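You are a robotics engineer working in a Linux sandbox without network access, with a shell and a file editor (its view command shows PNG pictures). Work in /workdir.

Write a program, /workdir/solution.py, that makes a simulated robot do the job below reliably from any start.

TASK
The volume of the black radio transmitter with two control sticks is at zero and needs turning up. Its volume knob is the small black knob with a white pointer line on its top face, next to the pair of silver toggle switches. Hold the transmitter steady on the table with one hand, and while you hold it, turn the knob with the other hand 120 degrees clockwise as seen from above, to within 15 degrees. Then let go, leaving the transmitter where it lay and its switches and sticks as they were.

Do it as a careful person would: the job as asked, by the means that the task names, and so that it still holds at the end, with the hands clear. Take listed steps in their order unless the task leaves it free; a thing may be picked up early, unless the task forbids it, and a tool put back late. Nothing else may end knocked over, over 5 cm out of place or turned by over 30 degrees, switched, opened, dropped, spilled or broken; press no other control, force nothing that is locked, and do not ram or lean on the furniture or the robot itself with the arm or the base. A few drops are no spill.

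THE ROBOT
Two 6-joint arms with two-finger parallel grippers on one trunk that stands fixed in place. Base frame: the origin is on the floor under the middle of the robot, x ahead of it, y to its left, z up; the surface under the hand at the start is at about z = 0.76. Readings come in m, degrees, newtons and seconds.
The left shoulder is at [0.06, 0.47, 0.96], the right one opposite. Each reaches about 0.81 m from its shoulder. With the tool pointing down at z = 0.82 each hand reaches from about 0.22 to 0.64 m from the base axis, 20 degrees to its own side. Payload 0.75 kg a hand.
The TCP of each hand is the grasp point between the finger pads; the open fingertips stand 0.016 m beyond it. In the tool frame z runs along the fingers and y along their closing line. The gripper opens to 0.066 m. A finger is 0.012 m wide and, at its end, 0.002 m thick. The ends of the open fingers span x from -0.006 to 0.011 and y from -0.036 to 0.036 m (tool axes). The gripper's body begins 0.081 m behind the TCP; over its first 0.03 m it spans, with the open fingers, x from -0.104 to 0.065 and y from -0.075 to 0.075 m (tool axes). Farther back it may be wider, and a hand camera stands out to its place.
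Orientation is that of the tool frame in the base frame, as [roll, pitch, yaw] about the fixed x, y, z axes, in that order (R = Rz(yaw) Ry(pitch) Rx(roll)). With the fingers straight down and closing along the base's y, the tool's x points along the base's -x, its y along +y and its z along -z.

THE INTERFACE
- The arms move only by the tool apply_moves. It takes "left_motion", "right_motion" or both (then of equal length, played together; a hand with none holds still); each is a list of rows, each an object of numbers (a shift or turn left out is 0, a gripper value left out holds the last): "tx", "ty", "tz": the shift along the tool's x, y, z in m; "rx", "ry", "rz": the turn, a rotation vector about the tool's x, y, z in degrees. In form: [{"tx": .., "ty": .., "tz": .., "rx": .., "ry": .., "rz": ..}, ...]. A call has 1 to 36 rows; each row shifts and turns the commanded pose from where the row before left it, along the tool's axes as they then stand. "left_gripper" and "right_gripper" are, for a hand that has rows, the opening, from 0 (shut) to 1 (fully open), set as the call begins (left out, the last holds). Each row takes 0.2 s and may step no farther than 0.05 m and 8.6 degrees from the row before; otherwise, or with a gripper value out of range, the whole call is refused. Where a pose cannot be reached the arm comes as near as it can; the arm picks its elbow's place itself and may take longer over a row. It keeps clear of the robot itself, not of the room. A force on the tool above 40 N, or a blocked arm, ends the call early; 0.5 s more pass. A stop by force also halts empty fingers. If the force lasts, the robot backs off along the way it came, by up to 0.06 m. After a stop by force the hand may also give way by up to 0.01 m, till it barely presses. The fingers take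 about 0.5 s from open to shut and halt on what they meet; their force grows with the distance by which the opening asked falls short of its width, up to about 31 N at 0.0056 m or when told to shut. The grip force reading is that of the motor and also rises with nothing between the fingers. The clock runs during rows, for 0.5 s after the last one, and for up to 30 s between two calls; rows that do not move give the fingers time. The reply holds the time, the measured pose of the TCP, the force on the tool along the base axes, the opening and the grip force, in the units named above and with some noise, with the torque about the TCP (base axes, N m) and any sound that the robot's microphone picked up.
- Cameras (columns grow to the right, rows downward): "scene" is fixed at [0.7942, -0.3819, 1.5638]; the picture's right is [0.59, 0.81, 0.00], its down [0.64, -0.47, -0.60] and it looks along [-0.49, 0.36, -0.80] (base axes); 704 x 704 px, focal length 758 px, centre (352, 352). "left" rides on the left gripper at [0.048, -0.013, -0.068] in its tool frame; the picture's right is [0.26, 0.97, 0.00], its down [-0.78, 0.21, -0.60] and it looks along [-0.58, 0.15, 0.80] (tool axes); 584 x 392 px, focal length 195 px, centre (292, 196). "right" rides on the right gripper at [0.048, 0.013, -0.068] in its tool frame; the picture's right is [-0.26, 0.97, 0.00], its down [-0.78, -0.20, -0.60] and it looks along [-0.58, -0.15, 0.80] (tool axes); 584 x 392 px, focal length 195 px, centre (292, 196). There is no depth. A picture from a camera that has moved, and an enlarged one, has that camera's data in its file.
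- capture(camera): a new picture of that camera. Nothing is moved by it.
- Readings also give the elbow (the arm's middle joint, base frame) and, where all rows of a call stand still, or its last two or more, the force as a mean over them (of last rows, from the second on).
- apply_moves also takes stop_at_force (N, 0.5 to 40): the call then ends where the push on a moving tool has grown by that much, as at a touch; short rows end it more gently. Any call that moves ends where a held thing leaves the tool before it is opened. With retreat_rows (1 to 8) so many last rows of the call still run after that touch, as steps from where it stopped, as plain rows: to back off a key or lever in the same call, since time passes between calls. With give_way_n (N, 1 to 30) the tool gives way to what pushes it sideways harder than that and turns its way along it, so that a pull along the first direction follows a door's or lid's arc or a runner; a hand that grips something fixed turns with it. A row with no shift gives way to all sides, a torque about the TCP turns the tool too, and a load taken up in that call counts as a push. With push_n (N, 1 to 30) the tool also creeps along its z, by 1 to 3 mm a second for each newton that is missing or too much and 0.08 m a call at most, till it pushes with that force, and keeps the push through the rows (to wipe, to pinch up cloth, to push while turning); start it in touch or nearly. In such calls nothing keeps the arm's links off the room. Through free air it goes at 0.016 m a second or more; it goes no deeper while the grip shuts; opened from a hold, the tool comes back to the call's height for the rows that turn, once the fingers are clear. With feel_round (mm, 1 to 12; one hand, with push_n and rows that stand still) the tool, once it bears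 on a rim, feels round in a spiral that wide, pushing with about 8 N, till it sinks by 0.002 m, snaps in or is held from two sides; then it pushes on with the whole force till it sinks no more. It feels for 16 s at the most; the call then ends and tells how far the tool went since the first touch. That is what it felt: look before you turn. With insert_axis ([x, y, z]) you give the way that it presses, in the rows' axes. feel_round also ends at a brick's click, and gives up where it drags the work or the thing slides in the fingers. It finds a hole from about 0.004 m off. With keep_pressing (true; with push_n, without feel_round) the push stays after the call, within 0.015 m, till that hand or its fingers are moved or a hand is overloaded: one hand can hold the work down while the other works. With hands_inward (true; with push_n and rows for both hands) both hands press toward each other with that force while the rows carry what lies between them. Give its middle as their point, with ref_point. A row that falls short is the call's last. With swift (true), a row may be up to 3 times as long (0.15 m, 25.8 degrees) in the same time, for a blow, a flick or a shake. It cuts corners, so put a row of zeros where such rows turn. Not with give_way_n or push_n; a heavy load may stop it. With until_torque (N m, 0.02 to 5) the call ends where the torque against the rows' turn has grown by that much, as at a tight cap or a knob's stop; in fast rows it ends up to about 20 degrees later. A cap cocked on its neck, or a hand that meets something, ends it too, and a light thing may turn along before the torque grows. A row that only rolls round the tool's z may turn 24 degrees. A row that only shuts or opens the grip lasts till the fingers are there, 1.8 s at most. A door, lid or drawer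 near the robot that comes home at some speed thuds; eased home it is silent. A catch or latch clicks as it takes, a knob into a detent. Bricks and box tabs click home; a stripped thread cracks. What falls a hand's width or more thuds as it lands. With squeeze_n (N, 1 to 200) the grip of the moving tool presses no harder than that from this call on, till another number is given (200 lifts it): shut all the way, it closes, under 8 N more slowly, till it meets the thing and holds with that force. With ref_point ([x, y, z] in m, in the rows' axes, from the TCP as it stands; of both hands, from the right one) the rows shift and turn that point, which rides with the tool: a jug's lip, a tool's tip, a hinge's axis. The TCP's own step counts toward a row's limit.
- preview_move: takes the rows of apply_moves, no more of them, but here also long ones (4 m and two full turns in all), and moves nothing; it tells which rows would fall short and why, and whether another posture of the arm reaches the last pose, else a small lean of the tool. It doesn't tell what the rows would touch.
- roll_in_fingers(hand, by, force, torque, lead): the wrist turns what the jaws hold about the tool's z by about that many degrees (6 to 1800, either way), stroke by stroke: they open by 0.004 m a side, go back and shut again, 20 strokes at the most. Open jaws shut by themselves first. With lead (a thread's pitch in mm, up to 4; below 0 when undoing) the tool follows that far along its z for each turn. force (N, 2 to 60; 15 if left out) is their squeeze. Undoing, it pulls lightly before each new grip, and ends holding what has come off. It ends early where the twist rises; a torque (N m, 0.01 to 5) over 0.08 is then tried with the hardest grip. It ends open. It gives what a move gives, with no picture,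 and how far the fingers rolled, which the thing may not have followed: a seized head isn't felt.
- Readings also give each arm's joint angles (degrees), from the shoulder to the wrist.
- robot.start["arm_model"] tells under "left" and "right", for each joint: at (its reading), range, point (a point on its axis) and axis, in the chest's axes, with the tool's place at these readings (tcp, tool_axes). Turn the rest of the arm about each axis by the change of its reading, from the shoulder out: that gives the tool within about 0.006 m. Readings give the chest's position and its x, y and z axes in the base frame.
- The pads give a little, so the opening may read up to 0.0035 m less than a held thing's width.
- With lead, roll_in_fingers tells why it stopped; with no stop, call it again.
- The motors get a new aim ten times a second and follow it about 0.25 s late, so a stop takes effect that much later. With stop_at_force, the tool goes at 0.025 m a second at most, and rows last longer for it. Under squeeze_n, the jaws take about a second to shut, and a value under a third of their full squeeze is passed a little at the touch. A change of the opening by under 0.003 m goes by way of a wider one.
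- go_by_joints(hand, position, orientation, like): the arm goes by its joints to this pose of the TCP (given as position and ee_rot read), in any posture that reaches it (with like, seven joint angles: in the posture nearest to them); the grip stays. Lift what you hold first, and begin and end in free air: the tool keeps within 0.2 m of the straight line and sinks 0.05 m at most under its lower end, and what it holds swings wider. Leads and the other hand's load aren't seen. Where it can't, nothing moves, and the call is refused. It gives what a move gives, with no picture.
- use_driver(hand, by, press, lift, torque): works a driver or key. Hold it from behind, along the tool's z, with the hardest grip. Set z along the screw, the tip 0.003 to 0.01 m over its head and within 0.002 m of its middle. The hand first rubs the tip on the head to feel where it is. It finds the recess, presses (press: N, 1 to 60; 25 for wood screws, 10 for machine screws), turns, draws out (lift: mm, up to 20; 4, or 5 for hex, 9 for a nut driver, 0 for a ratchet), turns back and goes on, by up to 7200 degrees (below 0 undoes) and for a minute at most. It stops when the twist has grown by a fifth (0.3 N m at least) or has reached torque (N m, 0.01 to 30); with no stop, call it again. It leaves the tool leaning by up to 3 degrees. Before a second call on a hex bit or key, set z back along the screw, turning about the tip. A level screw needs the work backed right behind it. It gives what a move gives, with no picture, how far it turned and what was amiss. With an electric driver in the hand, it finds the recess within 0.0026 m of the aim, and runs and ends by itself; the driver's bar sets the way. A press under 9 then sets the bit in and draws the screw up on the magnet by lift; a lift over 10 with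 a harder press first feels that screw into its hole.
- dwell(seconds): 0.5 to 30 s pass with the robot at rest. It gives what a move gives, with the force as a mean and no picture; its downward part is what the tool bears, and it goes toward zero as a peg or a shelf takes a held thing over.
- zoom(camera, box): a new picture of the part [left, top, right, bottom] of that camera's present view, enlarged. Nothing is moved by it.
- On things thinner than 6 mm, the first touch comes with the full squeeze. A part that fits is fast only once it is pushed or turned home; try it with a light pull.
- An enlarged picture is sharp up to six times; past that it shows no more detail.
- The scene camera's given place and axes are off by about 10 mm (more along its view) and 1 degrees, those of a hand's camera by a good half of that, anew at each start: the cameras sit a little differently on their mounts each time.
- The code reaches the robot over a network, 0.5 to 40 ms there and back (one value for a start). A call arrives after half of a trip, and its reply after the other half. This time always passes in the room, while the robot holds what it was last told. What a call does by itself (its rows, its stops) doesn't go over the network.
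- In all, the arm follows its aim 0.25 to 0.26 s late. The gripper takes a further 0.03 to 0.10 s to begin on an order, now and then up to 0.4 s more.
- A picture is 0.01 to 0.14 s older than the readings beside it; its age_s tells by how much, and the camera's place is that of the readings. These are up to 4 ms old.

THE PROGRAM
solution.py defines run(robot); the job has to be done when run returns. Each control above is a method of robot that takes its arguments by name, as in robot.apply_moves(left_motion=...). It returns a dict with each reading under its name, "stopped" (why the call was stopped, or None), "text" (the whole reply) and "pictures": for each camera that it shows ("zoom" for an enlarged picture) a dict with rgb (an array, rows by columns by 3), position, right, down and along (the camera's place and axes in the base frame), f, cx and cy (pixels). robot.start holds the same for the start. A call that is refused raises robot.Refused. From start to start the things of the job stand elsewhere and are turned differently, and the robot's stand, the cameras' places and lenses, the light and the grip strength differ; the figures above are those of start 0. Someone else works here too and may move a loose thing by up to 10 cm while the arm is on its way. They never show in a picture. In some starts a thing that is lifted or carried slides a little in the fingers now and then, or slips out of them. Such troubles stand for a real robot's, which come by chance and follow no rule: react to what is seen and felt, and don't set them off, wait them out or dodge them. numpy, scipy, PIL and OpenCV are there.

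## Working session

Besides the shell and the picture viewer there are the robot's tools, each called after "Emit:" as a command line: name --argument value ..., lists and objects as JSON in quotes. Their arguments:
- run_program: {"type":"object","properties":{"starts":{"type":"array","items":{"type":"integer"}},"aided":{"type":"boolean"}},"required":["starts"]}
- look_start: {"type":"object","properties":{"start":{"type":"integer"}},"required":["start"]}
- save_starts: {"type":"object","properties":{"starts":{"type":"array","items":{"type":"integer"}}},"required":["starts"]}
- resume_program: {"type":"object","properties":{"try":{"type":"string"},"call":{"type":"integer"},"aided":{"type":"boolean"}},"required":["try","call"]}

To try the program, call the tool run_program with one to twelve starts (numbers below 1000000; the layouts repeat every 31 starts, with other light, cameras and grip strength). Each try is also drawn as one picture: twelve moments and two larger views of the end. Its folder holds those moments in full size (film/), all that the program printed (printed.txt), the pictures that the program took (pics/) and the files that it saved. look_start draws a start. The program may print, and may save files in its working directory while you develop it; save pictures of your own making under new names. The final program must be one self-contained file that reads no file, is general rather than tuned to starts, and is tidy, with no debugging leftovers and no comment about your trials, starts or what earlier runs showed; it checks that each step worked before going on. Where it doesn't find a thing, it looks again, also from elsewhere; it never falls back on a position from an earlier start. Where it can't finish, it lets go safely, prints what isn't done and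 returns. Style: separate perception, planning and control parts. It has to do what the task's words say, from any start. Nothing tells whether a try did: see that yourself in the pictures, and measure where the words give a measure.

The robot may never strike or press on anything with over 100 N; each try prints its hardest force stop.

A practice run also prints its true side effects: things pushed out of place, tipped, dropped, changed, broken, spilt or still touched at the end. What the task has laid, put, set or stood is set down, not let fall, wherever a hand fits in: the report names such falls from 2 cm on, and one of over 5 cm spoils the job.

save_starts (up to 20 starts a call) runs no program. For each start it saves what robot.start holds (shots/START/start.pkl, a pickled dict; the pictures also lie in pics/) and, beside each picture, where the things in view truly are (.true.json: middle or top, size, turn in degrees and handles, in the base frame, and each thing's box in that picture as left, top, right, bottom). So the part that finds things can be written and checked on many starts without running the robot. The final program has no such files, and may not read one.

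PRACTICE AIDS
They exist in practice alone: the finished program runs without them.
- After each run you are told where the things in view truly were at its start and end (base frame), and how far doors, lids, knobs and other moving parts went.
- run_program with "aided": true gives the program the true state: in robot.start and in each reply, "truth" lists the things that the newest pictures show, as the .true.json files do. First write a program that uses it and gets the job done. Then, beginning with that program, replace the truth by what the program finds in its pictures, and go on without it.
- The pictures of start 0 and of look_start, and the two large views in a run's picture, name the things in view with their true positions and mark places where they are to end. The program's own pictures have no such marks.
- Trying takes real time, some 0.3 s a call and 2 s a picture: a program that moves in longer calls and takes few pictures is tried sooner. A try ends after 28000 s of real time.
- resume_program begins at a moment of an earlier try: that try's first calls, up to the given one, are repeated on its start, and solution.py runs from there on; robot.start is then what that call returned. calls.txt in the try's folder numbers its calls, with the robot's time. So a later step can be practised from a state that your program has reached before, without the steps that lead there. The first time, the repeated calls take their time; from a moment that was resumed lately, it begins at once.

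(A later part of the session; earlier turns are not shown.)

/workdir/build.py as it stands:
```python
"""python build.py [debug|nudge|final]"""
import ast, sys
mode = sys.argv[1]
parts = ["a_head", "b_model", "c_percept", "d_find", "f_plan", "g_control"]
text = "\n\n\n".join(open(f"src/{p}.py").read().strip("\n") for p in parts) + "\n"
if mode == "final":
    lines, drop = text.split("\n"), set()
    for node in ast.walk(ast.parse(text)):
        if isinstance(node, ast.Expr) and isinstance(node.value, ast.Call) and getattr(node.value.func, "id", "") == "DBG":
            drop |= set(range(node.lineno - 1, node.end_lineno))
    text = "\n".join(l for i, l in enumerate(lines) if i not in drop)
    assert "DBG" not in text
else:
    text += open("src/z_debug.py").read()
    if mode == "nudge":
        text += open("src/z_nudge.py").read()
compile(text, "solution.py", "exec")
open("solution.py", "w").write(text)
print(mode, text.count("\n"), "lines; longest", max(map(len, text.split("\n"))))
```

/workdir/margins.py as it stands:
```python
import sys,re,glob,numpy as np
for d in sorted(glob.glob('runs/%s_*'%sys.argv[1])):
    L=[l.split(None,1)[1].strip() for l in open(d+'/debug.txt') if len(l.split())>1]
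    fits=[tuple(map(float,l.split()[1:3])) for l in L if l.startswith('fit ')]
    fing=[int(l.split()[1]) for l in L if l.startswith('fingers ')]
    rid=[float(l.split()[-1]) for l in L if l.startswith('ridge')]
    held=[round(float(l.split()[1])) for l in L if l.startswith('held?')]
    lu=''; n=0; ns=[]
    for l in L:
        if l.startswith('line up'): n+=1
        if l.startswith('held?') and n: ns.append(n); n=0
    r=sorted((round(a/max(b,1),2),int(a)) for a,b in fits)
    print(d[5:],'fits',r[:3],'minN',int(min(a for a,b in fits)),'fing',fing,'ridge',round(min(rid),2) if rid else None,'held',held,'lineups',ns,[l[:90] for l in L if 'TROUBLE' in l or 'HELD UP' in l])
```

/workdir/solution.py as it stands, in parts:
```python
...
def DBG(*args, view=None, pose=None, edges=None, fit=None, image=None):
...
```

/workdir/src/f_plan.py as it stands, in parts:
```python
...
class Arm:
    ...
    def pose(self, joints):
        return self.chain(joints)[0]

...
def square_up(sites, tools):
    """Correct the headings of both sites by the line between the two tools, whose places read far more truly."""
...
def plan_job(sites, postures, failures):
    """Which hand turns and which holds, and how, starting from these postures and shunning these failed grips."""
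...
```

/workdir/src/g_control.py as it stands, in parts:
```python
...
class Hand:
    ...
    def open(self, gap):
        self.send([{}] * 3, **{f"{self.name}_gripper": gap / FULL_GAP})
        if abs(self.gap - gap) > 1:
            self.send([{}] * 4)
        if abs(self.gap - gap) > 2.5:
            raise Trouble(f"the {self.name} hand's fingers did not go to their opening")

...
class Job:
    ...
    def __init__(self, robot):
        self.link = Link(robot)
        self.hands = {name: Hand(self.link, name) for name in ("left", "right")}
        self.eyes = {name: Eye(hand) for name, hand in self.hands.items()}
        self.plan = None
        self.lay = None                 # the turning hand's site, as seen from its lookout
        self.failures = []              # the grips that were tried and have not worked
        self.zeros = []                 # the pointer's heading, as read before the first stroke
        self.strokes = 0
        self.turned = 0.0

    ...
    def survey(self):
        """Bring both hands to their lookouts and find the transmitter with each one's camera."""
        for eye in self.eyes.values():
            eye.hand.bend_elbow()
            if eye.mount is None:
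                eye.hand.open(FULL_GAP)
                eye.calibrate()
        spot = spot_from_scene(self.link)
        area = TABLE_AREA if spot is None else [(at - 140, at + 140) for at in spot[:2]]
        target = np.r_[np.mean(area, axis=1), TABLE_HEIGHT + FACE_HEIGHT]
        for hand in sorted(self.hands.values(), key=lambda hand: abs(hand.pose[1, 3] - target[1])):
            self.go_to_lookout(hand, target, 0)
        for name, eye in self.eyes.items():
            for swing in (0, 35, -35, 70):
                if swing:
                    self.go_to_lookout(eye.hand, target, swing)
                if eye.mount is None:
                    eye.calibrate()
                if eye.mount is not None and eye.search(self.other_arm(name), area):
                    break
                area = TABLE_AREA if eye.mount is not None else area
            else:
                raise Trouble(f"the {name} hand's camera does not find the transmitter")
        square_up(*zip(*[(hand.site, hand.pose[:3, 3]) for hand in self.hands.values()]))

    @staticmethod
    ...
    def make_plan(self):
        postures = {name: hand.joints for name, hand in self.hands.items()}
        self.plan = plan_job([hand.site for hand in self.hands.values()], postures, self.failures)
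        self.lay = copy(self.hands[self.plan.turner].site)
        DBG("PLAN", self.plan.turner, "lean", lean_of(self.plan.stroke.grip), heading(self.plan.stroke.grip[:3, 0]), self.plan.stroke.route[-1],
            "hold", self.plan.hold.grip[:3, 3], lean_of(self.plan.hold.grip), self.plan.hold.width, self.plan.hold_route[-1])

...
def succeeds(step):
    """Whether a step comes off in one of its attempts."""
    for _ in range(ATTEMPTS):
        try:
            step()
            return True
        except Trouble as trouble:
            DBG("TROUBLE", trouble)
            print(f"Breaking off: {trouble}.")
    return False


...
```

```bash
cd /workdir && rm -rf src_bak_ctx10 && cp -r src src_bak_ctx10; python margins.py 039; for d in runs/039_*; do grep -h -e PLAN -e TROUBLE -e HELD $d/debug.txt | sed 's/  */ /g; s/\[ /[/g; s/ \]/]/g' | cut -c1-190; grep -h 'in place' $d/debug.txt | tail -1; done; ls runs/039_start226/film
```

```text
039_start102 fits [(0.72, 361), (0.73, 366), (0.8, 266)] minN 122 fing [90, 97, 108] ridge 0.14 held [9, 20, 20, 20, 20, 20] lineups [5, 1, 1, 2] []
039_start133 fits [(0.77, 389), (0.78, 394), (0.81, 279)] minN 125 fing [94, 105, 101] ridge 0.35 held [7, 20, 20, 20, 20, 20] lineups [5, 1, 1, 2] []
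039_start195 fits [(0.74, 373), (0.76, 302), (0.76, 327)] minN 133 fing [93, 104, 108] ridge 0.34 held [8, 20, 20, 20, 20, 20] lineups [4, 1, 1, 1] []
039_start226 fits [(0.74, 375), (0.78, 395), (0.79, 398)] minN 130 fing [96, 104, 108] ridge 0.43 held [7, 20, 20, 20, 20, 20] lineups [4, 1, 1, 2] []
039_start257 fits [(0.76, 382), (0.8, 405), (0.81, 408)] minN 150 fing [103, 95, 104] ridge 0.36 held [8, 20, 20, 20, 20, 20, 20] lineups [4, 1, 1, 1, 1] []
039_start40 fits [(0.84, 425), (0.86, 280), (0.86, 339)] minN 130 fing [82, 99, 90, 108] ridge 0.39 held [7, 20, 20, 20, 20, 20] lineups [4, 1, 1, 1] []
039_start71 fits [(0.86, 226), (0.86, 279), (0.88, 313)] minN 99 fing [76, 108, 88, 108] ridge 0.41 held [7, 20, 20, 20, 20, 20] lineups [4, 2, 1, 1] []
12 PLAN left lean 7.999999999999981 -24.72980035172303 [42.69 44.21 66.3 4.35 67.23 -32.18] hold [22.64 75.7 10.63] 75.0 0.0 [67.22 56.15 76.98 -138.71 34.16 33.09]
108 in place? 0.0 [-0.64 -0.28  2.67]
12 PLAN left lean 7.999999999999981 -24.72993377888382 [42.69 44.06 66.89 4.38 66.67 -32.27] hold [22.61 75.7 10.63] 75.0 0.0 [67.23 56.07 77.23 -138.89 34.18 33.66]
108 in place? 0.0 [-2.02  0.79  2.68]
12 PLAN left lean 7.999999999999981 -24.730387182634846 [42.82 43.77 67.3 4.4 66.19 -32.28] hold [22.5 75.72 10.63] 74.99999999999999 0.0 [67.23 55.91 77.34 -139.77 34.48 34.55]
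96 in place? 0.0 [-0.38 -0.19  2.38]
12 PLAN left lean 7.999999999999981 -24.729570090960355 [42.69 44.05 66.71 4.47 66.81 -32.2] hold [22.65 75.69 10.63] 75.0 0.0 [67.23 55.83 77.48 -139.62 34.65 34.17]
102 in place? 0.0 [-1.36 -0.34  2.57]
12 PLAN left lean 7.999999999999981 -24.729637667389227 [42.7 44.02 66.91 4.3 66.61 -32.22] hold [22.64 75.69 10.63] 75.00000000000001 0.0 [67.3 56.31 76.9 -139.13 34.55 33.65]
108 in place? 0.0 [-0.84 -0.04  2.66]
14 PLAN left lean 7.999999999999981 -24.729603095039312 [42.64 43.77 67.52 4.41 65.8 -32.45] hold [22.67 75.69 10.63] 75.0 0.0 [67.22 56.16 77.13 -139.31 34.51 33.91]
98 in place? 0.2 [-0.16 -1.01  2.85]
14 PLAN left lean 7.999999999999981 -24.72966751681118 [42.63 43.79 67.45 4.43 65.98 -32.58] hold [22.66 75.69 10.63] 75.00000000000001 0.0 [67.16 55.76 77.45 -139.67 34.42 34.32]
104 in place? 0.3 [-0.2   0.33  2.77]
00_0s.png
01_9s.png
02_38s.png
03_45s.png
04_57s.png
05_72s.png
06_84s.png
07_96s.png
08_108s.png
09_114s.png
10_130s.png
11_138s.png
```

View /workdir/runs/039_start226/film.png

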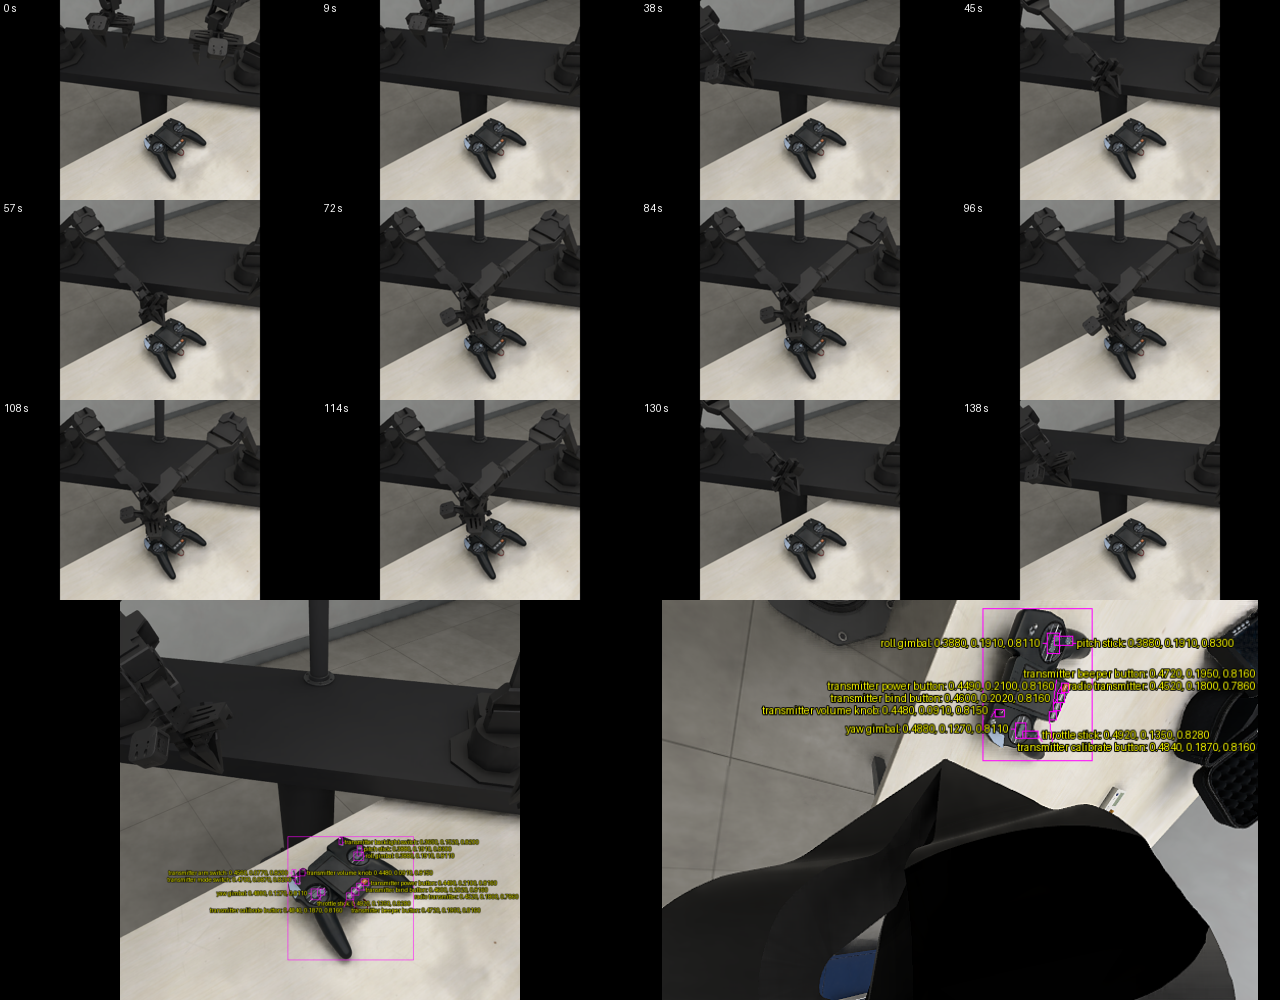

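```bash
cd /workdir && grep -h -e ridge -e POINTER -e ' fit' runs/039_start102/debug.txt | sed 's/np.int64//g' | tail -48; ls runs/039_start102/pics | grep png | tail -18 | tr '\n' ' '
```

```text
9 fit 431 473
14 fit 290 326
17 fit 250 282
20 fit 247 281
34 fit 266 334
37 fit 159 178
39 ridge ((91), (9)) 0.4117933 0.38946593
40 POINTER 91.0 0.0
43 fit 144 164
45 ridge ((89), (10)) 0.36590204 0.3006427
46 POINTER 89.0 1.0
49 fit 133 154
51 ridge ((90), (10)) 0.31383085 0.13944855
52 POINTER 90.0 0.0
54 fit 144 158
56 ridge ((89), (9)) 0.34376216 0.3017713
57 POINTER 89.0 0.5
60 fit 144 160
62 ridge ((90), (9)) 0.3133492 0.28729084
63 POINTER 90.0 0.0
68 fit 123 140
70 ridge ((62), (10)) 0.35610598 0.32234174
71 POINTER 62.0 28.0
72 fit 144 160
74 ridge ((61), (10)) 0.33175883 0.304624
75 POINTER 61.0 29.0
80 fit 125 140
82 ridge ((32), (12)) 0.358555 0.34050533
83 POINTER 32.0 58.0
84 fit 146 159
86 ridge ((34), (10)) 0.36625743 0.33223063
87 POINTER 34.0 56.0
92 fit 122 137
94 ridge ((5), (10)) 0.3843377 0.3622834
95 POINTER 5.0 85.0
96 fit 145 160
98 ridge ((3), (10)) 0.3890575 0.3556103
99 POINTER 3.0 87.0
102 fit 146 159
104 ridge ((3), (10)) 0.37655115 0.3451108
105 POINTER 3.0 87.0
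110 fit 124 138
112 ridge ((331), (12)) 0.45084912 0.42679974
113 POINTER 331.0 119.0
115 fit 168 186
117 ridge ((332), (11)) 0.45528626 0.42042974
118 POINTER 332.0 118.0
127 fit 361 504
029_right.png 031_right.png 035_zoom.png 038_zoom.png 040_zoom.png 042_zoom.png 045_zoom.png 047_zoom.png 053_zoom.png 055_zoom.png 061_zoom.png 064_zoom.png 070_zoom.png 072_zoom.png 074_zoom.png 080_zoom.png 083_zoom.png 097_zoom.png 
```

```bash
cd /workdir && python - <<'E'
def sub(path, old, new):
    t=open(path).read(); assert t.count(old)==1,(path,old); open(path,'w').write(t.replace(old,new))
C='src/g_control.py'
sub(C,'''        square_up(*zip(*[(hand.site, hand.pose[:3, 3]) for hand in self.hands.values()]))
''','''        square_up(self.sites, [hand.pose[:3, 3] for hand in self.hands.values()])
''')
sub(C,'''        self.plan = plan_job([hand.site for hand in self.hands.values()], postures, self.failures)
''','''        self.plan = plan_job(self.sites, postures, self.failures)
''')
sub(C,'''        self.plan = None
        self.lay = None ''','''        self.sites = [hand.site for hand in self.hands.values()]
        self.plan = None
        self.lay = None ''')
sub(C,'''        except Trouble as trouble:
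            DBG("TROUBLE", trouble)''','''        except (Trouble, ValueError, cv2.error) as trouble:     # the latter two: a fit or a plan has degenerated
            DBG("TROUBLE", trouble)''')
E
python build.py final && python - <<'E'
import ast,re,collections
t=open('/workdir/solution.py').read(); tree=ast.parse(t)
words=collections.Counter(re.findall(r'[A-Za-z_]\w*',t))
names=set()
for n in ast.walk(tree):
    if isinstance(n,(ast.FunctionDef,ast.ClassDef)): names.add(n.name)
    if isinstance(n,ast.Name) and isinstance(n.ctx,ast.Store): names.add(n.id)
    if isinstance(n,ast.Attribute) and isinstance(n.ctx,ast.Store): names.add(n.attr)
    if isinstance(n,ast.arg): names.add(n.arg)
    if isinstance(n,ast.alias): names.add((n.asname or n.name))
print([n for n in names if words[n]<2])
E
python -m pyflakes solution.py 2>&1 | head; diff <(cat src_bak_ctx9/f_plan.py) src/f_plan.py | head -120
```

```text
final 1263 lines; longest 120
['KNOB_RADIUS', 'run']
python3.13: No module named pyflakes
7,8c7,8
< LEAST_BEND, EASY_BEND = 34.0, 58.0      # of the elbow: the straighter it is, the more the hand jitters
< PLINTH_FRONT, PLINTH_TOP = 220.0, 875.0     # the plate that carries the arms
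---
> LEAST_BEND, FAIR_BEND, EASY_BEND = 34.0, 44.0, 58.0     # the straighter the elbow, the more the hand jitters
> PLINTH_FRONT, PLINTH_TOP = 210.0, 865.0     # the plate that carries the arms
12a13
> CAMERA_SIDES = (-17, 0), (163, 6)       # the turning hand's heading and its cost: from the second side it sees less
55c56
<         return max(EASY_BEND - bend, 0) ** 2 / 20 if bend >= LEAST_BEND else np.inf
---
>         return max(EASY_BEND - bend, 0) ** 2 / 20 + max(FAIR_BEND - bend, 0) ** 2 if bend >= LEAST_BEND else np.inf
141a143,152
> def square_up(sites, tools):
>     """Correct the headings of both sites by the line between the two tools, whose places read far more truly."""
>     seen = [apply(inv(site.face), tool) for site, tool in zip(sites, tools)]
>     true = heading(tools[0] - tools[1]) - heading(seen[0] - seen[1])
>     DBG("square up", [wrap(true - heading(site.face[:3, 0])) for site in sites], np.linalg.norm(tools[0] - tools[1]), np.linalg.norm(seen[0] - seen[1]))
>     for site, tool in zip(sites, tools):
>         change = turn(Z * wrap(true - heading(site.face[:3, 0])), about=tool)
>         site.face, site.droop = change @ site.face, change[:3, :3] @ site.droop
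> 
> 
203,204c214,215
< def stroke_options(site, headings):
<     """Ever better strokes about one of these headings that keep off the switches."""
---
> def stroke_options(site, leans, headings):
>     """Ever better strokes with one of these leans and about one of these headings that keep off the switches."""
206c217
<     for lean, lean_cost in knob_leans(site):
---
>     for lean, lean_cost in leans:
222,225c233,238
< def best_strokes(site, failures):
<     """The best stroke for the camera on either side of the knob; from the switches' side it sees less."""
<     for middle, surcharge in ((-17, 0), (163, 6)):
<         for grip, route, cost in list(stroke_options(site, middle + np.arange(-56, 41, 4)))[-1:]:
---
> def best_strokes(site, other, failures):
>     """The best stroke for the camera on either side of the knob, and the best that leans away from the other arm."""
>     leans, away = knob_leans(site), unit((KNOB_TOP - other.shoulder()) * (1, 1, 0))
>     shy_leans = [(lean, cost) for lean, cost in leans if lean[:3, 2] @ away > 0.1]
>     for (middle, surcharge), choice in product(CAMERA_SIDES, (leans, shy_leans)):
>         for grip, route, cost in list(stroke_options(site, choice, middle + np.arange(-56, 41, 4)))[-1:]:
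245c258
<     for spot, lean, swerve, roll in product(BARE_SPOTS, range(15, 76, 5), (0, -15, 15, -30, 30), range(0, 360, 30)):
---
>     for spot, lean, swerve, roll in product(BARE_SPOTS, range(15, 76, 5), (0, -15, 15, -30, 30), range(0, 360, 15)):
253a267,276
> def holds_in_reach(site, failures):
>     """The holds that an arm can reach, the cheapest first."""
>     holds = []
>     for hold in (*pinches(), *presses(site.shoulder())):
>         strain = site.arm.strain(site.reading_at(hold.grip))
>         if strain < np.inf:
>             holds.append(hold._replace(cost=hold.cost + strain / 3 + distrust(hold.grip, failures)))
>     return sorted(holds, key=lambda hold: hold.cost)
> 
> 
278,279c301,302
< def plans_with(stroke, turner, holder, postures, failures, limit):
<     """Ever better plans that use this stroke and cost less than `limit`."""
---
> def plans_with(stroke, holds, turner, holder, postures, limit):
>     """Ever better plans that use this stroke and one of these holds, and cost less than `limit`."""
282,284c305,306
<     for hold in sorted([*pinches(), *presses(holder.shoulder())], key=lambda hold: hold.cost):
<         cost = stroke.cost + hold.cost + holder.arm.strain(holder.reading_at(hold.grip)) / 3
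<         cost += distrust(hold.grip, failures)
---
>     for hold in holds:
>         cost = stroke.cost + hold.cost
286c308
<             continue
---
>             break
289c311
<         cost += 2 * max(0, 11 - room) + max(0, 50 - apart) / 2
---
>         cost += 2 * max(0, 11 - room) + max(0, 50 - apart) / 2 + 2 * max(0, 24 - apart)
301c323,324
<     choices = [(stroke, *pair) for pair in (sites, sites[::-1]) for stroke in best_strokes(pair[0], failures)]
---
>     choices = [(stroke, *pair) for pair in (sites, sites[::-1]) for stroke in best_strokes(*pair, failures)]
>     holds = {site: holds_in_reach(site, failures) for site in sites}
304,306c327
<         limit = plans[-1].cost if plans else np.inf
<         if stroke.cost < limit:
<             plans += plans_with(stroke, turner, holder, postures, failures, limit)
---
>         plans += plans_with(stroke, holds[holder], turner, holder, postures, plans[-1].cost if plans else np.inf)
```

```bash
cd /workdir && sed -i '/^KNOB_RADIUS = /d' src/b_model.py && python build.py final && cp solution.py final_v1.py && grep -n -i -e 'dbg' -e 'open(' -e 'start [0-9]' solution.py | grep -v 'hand.open\|def open' ; tail -32 solution.py
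```

```text
final 1262 lines; longest 120
        self.let_go()
        self.survey()
        self.make_plan()
        self.take_hold()
        self.reach_knob()
        self.turn_knob()


def succeeds(step):
    """Whether a step comes off in one of its attempts."""
    for _ in range(ATTEMPTS):
        try:
            step()
            return True
        except (Trouble, ValueError, cv2.error) as trouble:     # the latter two: a fit or a plan has degenerated
            print(f"Breaking off: {trouble}.")
    return False


def run(robot):
    job = Job(robot)
    undone = []
    if not succeeds(job.attempt):
        undone.append(f"the knob is turned about {job.turned:.0f} of {TURN:.0f} degrees")
    if not succeeds(job.let_go):
        undone.append("the hands are not clear of the transmitter")
    if not undone and not succeeds(job.confirm_place):
        undone.append("the knob is turned, but the transmitter is not seen where it lay")
    if undone:
        print(f"Not done: {'; '.join(undone)}.")
    else:
        print(f"Done: the knob is turned {job.turned:.0f} degrees clockwise and the hands are clear.")
```

Emit:
run_program --starts '[5000,5001,5002,5003,5004,5005,5006,5007,5008,5009,5010]'

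```text
start 5000: the program ran to its end; ended at 131 s after 72 calls; force stops 0; side effects: none; picture: runs/040_start5000/film.png
truly, at the start (base frame, m): radio transmitter middle [0.451, 0.179, 0.786], turned 148.0 degrees; transmitter volume knob middle [0.448, 0.091, 0.815], turned to 0.0 degrees (shut 0.0, open 240.0); transmitter backlight switch middle [0.365, 0.151, 0.82], turned to -22.0 degrees (shut -22.0, open 22.0); pitch stick middle [0.387, 0.19, 0.83], turned to 0.0 degrees (shut 0.0, open 25.0); transmitter arm switch middle [0.456, 0.077, 0.82], turned to -22.0 degrees (shut -22.0, open 22.0); transmitter mode switch middle [0.47, 0.087, 0.82], turned to -22.0 degrees (shut -22.0, open 22.0); roll gimbal middle [0.387, 0.19, 0.811], turned to -0.0 degrees (shut 0.0, open 25.0); transmitter power button middle [0.448, 0.209, 0.816], slid to -0.0 (shut 0.0, open 0.001); throttle stick middle [0.492, 0.135, 0.828], turned to -25.0 degrees (shut -25.0, open 25.0); transmitter bind button middle [0.459, 0.202, 0.816], slid to -0.0 (shut 0.0, open 0.001); yaw gimbal middle [0.487, 0.127, 0.811], turned to 0.0 degrees (shut 0.0, open 25.0); transmitter beeper button middle [0.471, 0.195, 0.816], slid to -0.0 (shut 0.0, open 0.001); transmitter calibrate button middle [0.483, 0.187, 0.816], slid to -0.0 (shut 0.0, open 0.001)
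truly, at the end (base frame, m): radio transmitter middle [0.452, 0.181, 0.786], turned 148.0 degrees; transmitter volume knob middle [0.448, 0.092, 0.815], turned to 117.8 degrees (shut 0.0, open 240.0); transmitter arm switch middle [0.456, 0.078, 0.82], turned to -22.0 degrees (shut -22.0, open 22.0); transmitter mode switch middle [0.471, 0.088, 0.82], turned to -22.0 degrees (shut -22.0, open 22.0); throttle stick middle [0.493, 0.136, 0.828], turned to -25.0 degrees (shut -25.0, open 25.0); transmitter backlight switch middle [0.365, 0.153, 0.82], turned to -22.0 degrees (shut -22.0, open 22.0); yaw gimbal middle [0.488, 0.128, 0.811], turned to 0.0 degrees (shut 0.0, open 25.0); pitch stick middle [0.388, 0.192, 0.83], turned to 0.0 degrees (shut 0.0, open 25.0); transmitter power button middle [0.449, 0.211, 0.816], slid to -0.0 (shut 0.0, open 0.001); transmitter bind button middle [0.46, 0.203, 0.816], slid to -0.0 (shut 0.0, open 0.001); roll gimbal middle [0.388, 0.192, 0.811], turned to 0.0 degrees (shut 0.0, open 25.0); transmitter beeper button middle [0.472, 0.196, 0.816], slid to -0.0 (shut 0.0, open 0.001); transmitter calibrate button middle [0.484, 0.188, 0.816], slid to -0.0 (shut 0.0, open 0.001)
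truly, parts that move: transmitter volume knob turns from 0 (shut) to 240 (open) degrees: 0 at the start, 0 to 117.8 on the way, 117.8 at the end; transmitter backlight switch turns from -22 (shut) to 22 (open) degrees: -22 at the start, -22 to -22 on the way, -22 at the end; pitch stick turns from 0 (shut) to 25 (open) degrees: 0 at the start, 0 to 0 on the way, 0 at the end; transmitter arm switch turns from -22 (shut) to 22 (open) degrees: -22 at the start, -22 to -22 on the way, -22 at the end; transmitter mode switch turns from -22 (shut) to 22 (open) degrees: -22 at the start, -22 to -22 on the way, -22 at the end; roll gimbal turns from 0 (shut) to 25 (open) degrees: -0 at the start, -0 to -0 on the way, 0 at the end; transmitter power button slides from 0 (shut) to 1 (open) mm: -0 at the start, -0 to -0 on the way, -0 at the end; throttle stick turns from -25 (shut) to 25 (open) degrees: -25 at the start, -25 to -25 on the way, -25 at the end
Done: the knob is turned 118 degrees clockwise and the hands are clear.

start 5001: the program ran to its end; ended at 114 s after 77 calls; force stops 0; side effects: none; picture: runs/040_start5001/film.png
truly, at the start (base frame, m): radio transmitter middle [0.525, 0.024, 0.786], turned 123.0 degrees; transmitter volume knob middle [0.484, -0.055, 0.815], turned to 0.0 degrees (shut 0.0, open 240.0); transmitter arm switch middle [0.486, -0.071, 0.82], turned to -22.0 degrees (shut -22.0, open 22.0); transmitter backlight switch middle [0.434, 0.034, 0.82], turned to -22.0 degrees (shut -22.0, open 22.0); pitch stick middle [0.471, 0.061, 0.83], turned to 0.0 degrees (shut 0.0, open 25.0); transmitter mode switch middle [0.503, -0.068, 0.82], turned to -22.0 degrees (shut -22.0, open 22.0); roll gimbal middle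 [0.471, 0.061, 0.811], turned to -0.0 degrees (shut 0.0, open 25.0); throttle stick middle [0.543, -0.034, 0.828], turned to -25.0 degrees (shut -25.0, open 25.0); yaw gimbal middle [0.535, -0.039, 0.811], turned to 0.0 degrees (shut 0.0, open 25.0); transmitter power button middle [0.534, 0.053, 0.816], slid to -0.0 (shut 0.0, open 0.001); transmitter bind button middle [0.541, 0.041, 0.816], slid to -0.0 (shut 0.0, open 0.001); transmitter beeper button middle [0.549, 0.03, 0.816], slid to -0.0 (shut 0.0, open 0.001); transmitter calibrate button middle [0.557, 0.018, 0.816], slid to -0.0 (shut 0.0, open 0.001); blue battery plug middle [0.538, -0.334, 0.764], turned -6.0 degrees
truly, at the end (base frame, m): radio transmitter middle [0.525, 0.024, 0.786], turned 123.0 degrees; transmitter volume knob middle [0.484, -0.055, 0.815], turned to 120.2 degrees (shut 0.0, open 240.0); transmitter arm switch middle [0.485, -0.071, 0.82], turned to -22.0 degrees (shut -22.0, open 22.0); transmitter mode switch middle [0.502, -0.068, 0.82], turned to -22.0 degrees (shut -22.0, open 22.0); throttle stick middle [0.543, -0.034, 0.828], turned to -25.0 degrees (shut -25.0, open 25.0); yaw gimbal middle [0.535, -0.039, 0.811], turned to -0.0 degrees (shut 0.0, open 25.0); pitch stick middle [0.471, 0.061, 0.83], turned to 0.0 degrees (shut 0.0, open 25.0); blue battery plug middle [0.538, -0.334, 0.764], turned -6.0 degrees; transmitter calibrate button middle [0.556, 0.018, 0.816], slid to -0.0 (shut 0.0, open 0.001); roll gimbal middle [0.471, 0.061, 0.811], turned to -0.0 degrees (shut 0.0, open 25.0); transmitter backlight switch middle [0.434, 0.035, 0.82], turned to -22.0 degrees (shut -22.0, open 22.0); transmitter beeper button middle [0.549, 0.029, 0.816], slid to -0.0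 (shut 0.0, open 0.001); transmitter power button middle [0.534, 0.052, 0.816], slid to -0.0 (shut 0.0, open 0.001); front right motor middle [0.737, 0.477, 0.97], turned to -0.0 degrees (shut 0.0, open 360.0); transmitter bind button middle [0.542, 0.041, 0.816], slid to -0.0 (shut 0.0, open 0.001); blue flight battery middle [0.575, -0.39, 0.777], turned -96.0 degrees
truly, parts that move: transmitter volume knob turns from 0 (shut) to 240 (open) degrees: 0 at the start, 0 to 120.2 on the way, 120.2 at the end; transmitter arm switch turns from -22 (shut) to 22 (open) degrees: -22 at the start, -22 to -22 on the way, -22 at the end; transmitter backlight switch turns from -22 (shut) to 22 (open) degrees: -22 at the start, -22 to -22 on the way, -22 at the end; pitch stick turns from 0 (shut) to 25 (open) degrees: 0 at the start, 0 to 0 on the way, 0 at the end; transmitter mode switch turns from -22 (shut) to 22 (open) degrees: -22 at the start, -22 to -22 on the way, -22 at the end; roll gimbal turns from 0 (shut) to 25 (open) degrees: -0 at the start, -0 to -0 on the way, -0 at the end; throttle stick turns from -25 (shut) to 25 (open) degrees: -25 at the start, -25 to -25 on the way, -25 at the end; yaw gimbal turns from 0 (shut) to 25 (open) degrees: 0 at the start, 0 to 0 on the way, -0 at the end
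Done: the knob is turned 120 degrees clockwise and the hands are clear.

start 5002: the program ran to its end; ended at 111 s after 73 calls; force stops 0; side effects: none; picture: runs/040_start5002/film.png
truly, at the start (base frame, m): radio transmitter middle [0.445, -0.011, 0.786], turned 124.0 degrees; transmitter volume knob middle [0.406, -0.09, 0.815], turned to 0.0 degrees (shut 0.0, open 240.0); pitch stick middle [0.39, 0.025, 0.83], turned to 0.0 degrees (shut 0.0, open 25.0); transmitter backlight switch middle [0.354, -0.002, 0.82], turned to -22.0 degrees (shut -22.0, open 22.0); roll gimbal middle [0.39, 0.025, 0.811], turned to -0.0 degrees (shut 0.0, open 25.0); transmitter arm switch middle [0.408, -0.106, 0.82], turned to -22.0 degrees (shut -22.0, open 22.0); transmitter mode switch middle [0.425, -0.103, 0.82], turned to -22.0 degrees (shut -22.0, open 22.0); transmitter power button middle [0.453, 0.018, 0.816], slid to -0.0 (shut 0.0, open 0.001); transmitter bind button middle [0.461, 0.007, 0.816], slid to -0.0 (shut 0.0, open 0.001); transmitter beeper button middle [0.469, -0.005, 0.816], slid to -0.0 (shut 0.0, open 0.001); throttle stick middle [0.464, -0.068, 0.828], turned to -25.0 degrees (shut -25.0, open 25.0); transmitter calibrate button middle [0.476, -0.016, 0.816], slid to -0.0 (shut 0.0, open 0.001); yaw gimbal middle [0.456, -0.073, 0.811], turned to 0.0 degrees (shut 0.0, open 25.0); blue flight battery middle [0.575, -0.49, 0.777], turned -96.0 degrees
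truly, at the end (base frame, m): radio transmitter middle [0.445, -0.01, 0.786], turned 124.0 degrees; transmitter volume knob middle [0.407, -0.09, 0.815], turned to 119.0 degrees (shut 0.0, open 240.0); pitch stick middle [0.39, 0.025, 0.83], turned to 0.0 degrees (shut 0.0, open 25.0); transmitter arm switch middle [0.409, -0.106, 0.82], turned to -22.0 degrees (shut -22.0, open 22.0); transmitter mode switch middle [0.426, -0.102, 0.82], turned to -22.0 degrees (shut -22.0, open 22.0); roll gimbal middle [0.39, 0.025, 0.811], turned to 0.0 degrees (shut 0.0, open 25.0); transmitter power button middle [0.454, 0.019, 0.816], slid to -0.0 (shut 0.0, open 0.001); transmitter backlight switch middle [0.354, -0.002, 0.82], turned to -22.0 degrees (shut -22.0, open 22.0); transmitter bind button middle [0.462, 0.007, 0.816], slid to -0.0 (shut 0.0, open 0.001); throttle stick middle [0.465, -0.067, 0.828], turned to -25.0 degrees (shut -25.0, open 25.0); yaw gimbal middle [0.457, -0.073, 0.811], turned to 0.0 degrees (shut 0.0, open 25.0); transmitter beeper button middle [0.469, -0.004, 0.816], slid to -0.0 (shut 0.0, open 0.001); transmitter calibrate button middle [0.477, -0.015, 0.816], slid to -0.0 (shut 0.0, open 0.001); blue battery plug middle [0.538, -0.434, 0.764], turned -6.0 degrees; blue flight battery middle [0.575, -0.49, 0.777], turned -96.0 degrees; front right motor middle [0.737, 0.377, 0.97], turned to -0.0 degrees (shut 0.0, open 360.0)
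truly, parts that move: transmitter volume knob turns from 0 (shut) to 240 (open) degrees: 0 at the start, 0 to 119 on the way, 119 at the end; pitch stick turns from 0 (shut) to 25 (open) degrees: 0 at the start, 0 to 0 on the way, 0 at the end; transmitter backlight switch turns from -22 (shut) to 22 (open) degrees: -22 at the start, -22 to -22 on the way, -22 at the end; roll gimbal turns from 0 (shut) to 25 (open) degrees: -0 at the start, -0 to -0 on the way, 0 at the end; transmitter arm switch turns from -22 (shut) to 22 (open) degrees: -22 at the start, -22 to -22 on the way, -22 at the end; transmitter mode switch turns from -22 (shut) to 22 (open) degrees: -22 at the start, -22 to -22 on the way, -22 at the end; transmitter power button slides from 0 (shut) to 1 (open) mm: -0 at the start, -0 to -0 on the way, -0 at the end; transmitter bind button slides from 0 (shut) to 1 (open) mm: -0 at the start, -0 to -0 on the way, -0 at the end
Done: the knob is turned 118 degrees clockwise and the hands are clear.

start 5003: the program ran to its end; ended at 117 s after 81 calls; force stops 0; side effects: none; picture: runs/040_start5003/film.png
truly, at the start (base frame, m): radio transmitter middle [0.436, 0.013, 0.786], turned 99.0 degrees; transmitter volume knob middle [0.367, -0.043, 0.815], turned to 0.0 degrees (shut 0.0, open 240.0); transmitter arm switch middle [0.362, -0.058, 0.82], turned to -22.0 degrees (shut -22.0, open 22.0); transmitter mode switch middle [0.379, -0.062, 0.82], turned to -22.0 degrees (shut -22.0, open 22.0); throttle stick middle [0.43, -0.047, 0.828], turned to -25.0 degrees (shut -25.0, open 25.0); transmitter backlight switch middle [0.357, 0.059, 0.82], turned to -22.0 degrees (shut -22.0, open 22.0); pitch stick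 middle [0.401, 0.068, 0.83], turned to 0.0 degrees (shut 0.0, open 25.0); yaw gimbal middle [0.421, -0.049, 0.811], turned to 0.0 degrees (shut 0.0, open 25.0); roll gimbal middle [0.401, 0.068, 0.811], turned to -0.0 degrees (shut 0.0, open 25.0); transmitter calibrate button middle [0.463, -0.005, 0.816], slid to -0.0 (shut 0.0, open 0.001); transmitter beeper button middle [0.461, 0.008, 0.816], slid to -0.0 (shut 0.0, open 0.001); transmitter power button middle [0.456, 0.036, 0.816], slid to -0.0 (shut 0.0, open 0.001); transmitter bind button middle [0.458, 0.022, 0.816], slid to -0.0 (shut 0.0, open 0.001)
truly, at the end (base frame, m): radio transmitter middle [0.436, 0.013, 0.786], turned 99.0 degrees; transmitter volume knob middle [0.367, -0.043, 0.815], turned to 120.6 degrees (shut 0.0, open 240.0); transmitter mode switch middle [0.379, -0.062, 0.82], turned to -22.0 degrees (shut -22.0, open 22.0); transmitter arm switch middle [0.362, -0.058, 0.82], turned to -22.0 degrees (shut -22.0, open 22.0); pitch stick middle [0.402, 0.068, 0.83], turned to 0.0 degrees (shut 0.0, open 25.0); throttle stick middle [0.429, -0.047, 0.828], turned to -25.0 degrees (shut -25.0, open 25.0); yaw gimbal middle [0.42, -0.049, 0.811], turned to 0.0 degrees (shut 0.0, open 25.0); roll gimbal middle [0.402, 0.068, 0.811], turned to 0.0 degrees (shut 0.0, open 25.0); transmitter backlight switch middle [0.358, 0.059, 0.82], turned to -22.0 degrees (shut -22.0, open 22.0); transmitter power button middle [0.456, 0.035, 0.816], slid to -0.0 (shut 0.0, open 0.001); transmitter calibrate button middle [0.463, -0.005, 0.816], slid to -0.0 (shut 0.0, open 0.001); transmitter bind button middle [0.458, 0.022, 0.816], slid to -0.0 (shut 0.0, open 0.001); transmitter beeper button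 middle [0.461, 0.008, 0.816], slid to -0.0 (shut 0.0, open 0.001); front right motor middle [0.787, 0.327, 0.97], turned to -0.0 degrees (shut 0.0, open 360.0); blue battery plug middle [0.588, -0.484, 0.764], turned -6.0 degrees
truly, parts that move: transmitter volume knob turns from 0 (shut) to 240 (open) degrees: 0 at the start, 0 to 120.6 on the way, 120.6 at the end; transmitter arm switch turns from -22 (shut) to 22 (open) degrees: -22 at the start, -22 to -22 on the way, -22 at the end; transmitter mode switch turns from -22 (shut) to 22 (open) degrees: -22 at the start, -22 to -22 on the way, -22 at the end; throttle stick turns from -25 (shut) to 25 (open) degrees: -25 at the start, -25 to -25 on the way, -25 at the end; transmitter backlight switch turns from -22 (shut) to 22 (open) degrees: -22 at the start, -22 to -22 on the way, -22 at the end; pitch stick turns from 0 (shut) to 25 (open) degrees: 0 at the start, 0 to 0 on the way, 0 at the end; yaw gimbal turns from 0 (shut) to 25 (open) degrees: 0 at the start, 0 to 0 on the way, 0 at the end; roll gimbal turns from 0 (shut) to 25 (open) degrees: -0 at the start, -0 to -0 on the way, 0 at the end
Done: the knob is turned 120 degrees clockwise and the hands are clear.

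start 5004: the program ran to its end; ended at 119 s after 80 calls; force stops 0; side effects: none; picture: runs/040_start5004/film.png
truly, at the start (base frame, m): radio transmitter middle [0.422, 0.032, 0.786], turned 70.0 degrees; transmitter volume knob middle [0.335, 0.018, 0.815], turned to 0.0 degrees (shut 0.0, open 240.0); transmitter mode switch middle [0.336, -0.005, 0.82], turned to -22.0 degrees (shut -22.0, open 22.0); transmitter arm switch middle [0.323, 0.007, 0.82], turned to -22.0 degrees (shut -22.0, open 22.0); throttle stick middle [0.387, -0.017, 0.828], turned to -25.0 degrees (shut -25.0, open 25.0); yaw gimbal middle [0.378, -0.014, 0.811], turned to 0.0 degrees (shut 0.0, open 25.0); transmitter calibrate button middle [0.437, 0.003, 0.816], slid to -0.0 (shut 0.0, open 0.001); transmitter beeper button middle [0.441, 0.016, 0.816], slid to -0.0 (shut 0.0, open 0.001); transmitter bind button middle [0.446, 0.029, 0.816], slid to -0.0 (shut 0.0, open 0.001); transmitter backlight switch middle [0.377, 0.111, 0.82], turned to -22.0 degrees (shut -22.0, open 22.0); pitch stick middle [0.42, 0.097, 0.83], turned to 0.0 degrees (shut 0.0, open 25.0); transmitter power button middle [0.451, 0.042, 0.816], slid to -0.0 (shut 0.0, open 0.001); roll gimbal middle [0.42, 0.097, 0.811], turned to -0.0 degrees (shut 0.0, open 25.0)
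truly, at the end (base frame, m): radio transmitter middle [0.422, 0.032, 0.786], turned 70.0 degrees; transmitter volume knob middle [0.335, 0.017, 0.815], turned to 117.5 degrees (shut 0.0, open 240.0); transmitter backlight switch middle [0.376, 0.111, 0.82], turned to -22.0 degrees (shut -22.0, open 22.0); throttle stick middle [0.387, -0.017, 0.828], turned to -25.0 degrees (shut -25.0, open 25.0); transmitter mode switch middle [0.336, -0.006, 0.82], turned to -22.0 degrees (shut -22.0, open 22.0); pitch stick middle [0.419, 0.097, 0.83], turned to -0.0 degrees (shut 0.0, open 25.0); yaw gimbal middle [0.379, -0.014, 0.811], turned to -0.0 degrees (shut 0.0, open 25.0); transmitter arm switch middle [0.323, 0.006, 0.82], turned to -22.0 degrees (shut -22.0, open 22.0); roll gimbal middle [0.419, 0.097, 0.811], turned to 0.0 degrees (shut 0.0, open 25.0); transmitter calibrate button middle [0.437, 0.003, 0.816], slid to -0.0 (shut 0.0, open 0.001); transmitter beeper button middle [0.441, 0.016, 0.816], slid to -0.0 (shut 0.0, open 0.001); transmitter bind button middle [0.446, 0.029, 0.816], slid to -0.0 (shut 0.0, open 0.001); transmitter power button middle [0.451, 0.042, 0.816], slid to -0.0 (shut 0.0, open 0.001); blue battery plug middle [0.538, -0.434, 0.764], turned -6.0 degrees; front right motor middle [0.737, 0.377, 0.97], turned to -0.0 degrees (shut 0.0, open 360.0); blue flight battery middle [0.575, -0.49, 0.777], turned -96.0 degrees
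truly, parts that move: transmitter volume knob turns from 0 (shut) to 240 (open) degrees: 0 at the start, 0 to 117.5 on the way, 117.5 at the end; transmitter mode switch turns from -22 (shut) to 22 (open) degrees: -22 at the start, -22 to -22 on the way, -22 at the end; transmitter arm switch turns from -22 (shut) to 22 (open) degrees: -22 at the start, -22 to -22 on the way, -22 at the end; throttle stick turns from -25 (shut) to 25 (open) degrees: -25 at the start, -25 to -25 on the way, -25 at the end; yaw gimbal turns from 0 (shut) to 25 (open) degrees: 0 at the start, 0 to 0 on the way, -0 at the end; transmitter calibrate button slides from 0 (shut) to 1 (open) mm: -0 at the start, -0 to -0 on the way, -0 at the end; transmitter beeper button slides from 0 (shut) to 1 (open) mm: -0 at the start, -0 to -0 on the way, -0 at the end; transmitter bind button slides from 0 (shut) to 1 (open) mm: -0 at the start, -0 to -0 on the way, -0 at the end
Done: the knob is turned 116 degrees clockwise and the hands are clear.

start 5005: the program ran to its end; ended at 114 s after 76 calls; force stops 0; side effects: none; picture: runs/040_start5005/film.png
truly, at the start (base frame, m): radio transmitter middle [0.478, 0.054, 0.786], turned 152.0 degrees; transmitter volume knob middle [0.481, -0.035, 0.815], turned to 0.0 degrees (shut 0.0, open 240.0); transmitter backlight switch middle [0.393, 0.019, 0.82], turned to -22.0 degrees (shut -22.0, open 22.0); transmitter arm switch middle [0.49, -0.048, 0.82], turned to -22.0 degrees (shut -22.0, open 22.0); transmitter mode switch middle [0.503, -0.037, 0.82], turned to -22.0 degrees (shut -22.0, open 22.0); pitch stick middle [0.413, 0.06, 0.83], turned to 0.0 degrees (shut 0.0, open 25.0); roll gimbal middle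 [0.413, 0.06, 0.811], turned to -0.0 degrees (shut 0.0, open 25.0); throttle stick middle [0.522, 0.012, 0.828], turned to -25.0 degrees (shut -25.0, open 25.0); yaw gimbal middle [0.517, 0.004, 0.811], turned to 0.0 degrees (shut 0.0, open 25.0); transmitter power button middle [0.472, 0.083, 0.816], slid to -0.0 (shut 0.0, open 0.001); transmitter bind button middle [0.484, 0.077, 0.816], slid to -0.0 (shut 0.0, open 0.001); transmitter beeper button middle [0.496, 0.071, 0.816], slid to -0.0 (shut 0.0, open 0.001); transmitter calibrate button middle [0.508, 0.064, 0.816], slid to -0.0 (shut 0.0, open 0.001); blue battery plug middle [0.538, -0.384, 0.764], turned -6.0 degrees
truly, at the end (base frame, m): radio transmitter middle [0.479, 0.053, 0.786], turned 151.0 degrees; transmitter volume knob middle [0.481, -0.036, 0.815], turned to 123.7 degrees (shut 0.0, open 240.0); transmitter arm switch middle [0.49, -0.049, 0.82], turned to -22.0 degrees (shut -22.0, open 22.0); transmitter mode switch middle [0.504, -0.038, 0.82], turned to -22.0 degrees (shut -22.0, open 22.0); throttle stick middle [0.523, 0.01, 0.828], turned to -25.0 degrees (shut -25.0, open 25.0); transmitter backlight switch middle [0.394, 0.019, 0.82], turned to -22.0 degrees (shut -22.0, open 22.0); yaw gimbal middle [0.518, 0.002, 0.811], turned to 0.0 degrees (shut 0.0, open 25.0); pitch stick middle [0.414, 0.059, 0.83], turned to 0.0 degrees (shut 0.0, open 25.0); transmitter power button middle [0.474, 0.082, 0.816], slid to -0.0 (shut 0.0, open 0.001); transmitter bind button middle [0.486, 0.076, 0.816], slid to -0.0 (shut 0.0, open 0.001); roll gimbal middle [0.414, 0.059, 0.811], turned to 0.0 degrees (shut 0.0, open 25.0); front right motor middle [0.737, 0.427, 0.97], turned to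 -0.0 degrees (shut 0.0, open 360.0); transmitter beeper button middle [0.498, 0.069, 0.816], slid to -0.0 (shut 0.0, open 0.001); transmitter calibrate button middle [0.51, 0.062, 0.816], slid to -0.0 (shut 0.0, open 0.001); blue battery plug middle [0.538, -0.384, 0.764], turned -6.0 degrees; blue flight battery middle [0.575, -0.44, 0.777], turned -96.0 degrees
truly, parts that move: transmitter volume knob turns from 0 (shut) to 240 (open) degrees: 0 at the start, 0 to 123.7 on the way, 123.7 at the end; transmitter backlight switch turns from -22 (shut) to 22 (open) degrees: -22 at the start, -22 to -22 on the way, -22 at the end; transmitter arm switch turns from -22 (shut) to 22 (open) degrees: -22 at the start, -22 to -22 on the way, -22 at the end; transmitter mode switch turns from -22 (shut) to 22 (open) degrees: -22 at the start, -22 to -22 on the way, -22 at the end; pitch stick turns from 0 (shut) to 25 (open) degrees: 0 at the start, 0 to 0 on the way, 0 at the end; roll gimbal turns from 0 (shut) to 25 (open) degrees: -0 at the start, -0 to -0 on the way, 0 at the end; throttle stick turns from -25 (shut) to 25 (open) degrees: -25 at the start, -25 to -25 on the way, -25 at the end; yaw gimbal turns from 0 (shut) to 25 (open) degrees: 0 at the start, 0 to 0 on the way, 0 at the end
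Done: the knob is turned 122 degrees clockwise and the hands are clear.

start 5006: the program ran to its end; ended at 119 s after 75 calls; force stops 0; side effects: none; picture: runs/040_start5006/film.png
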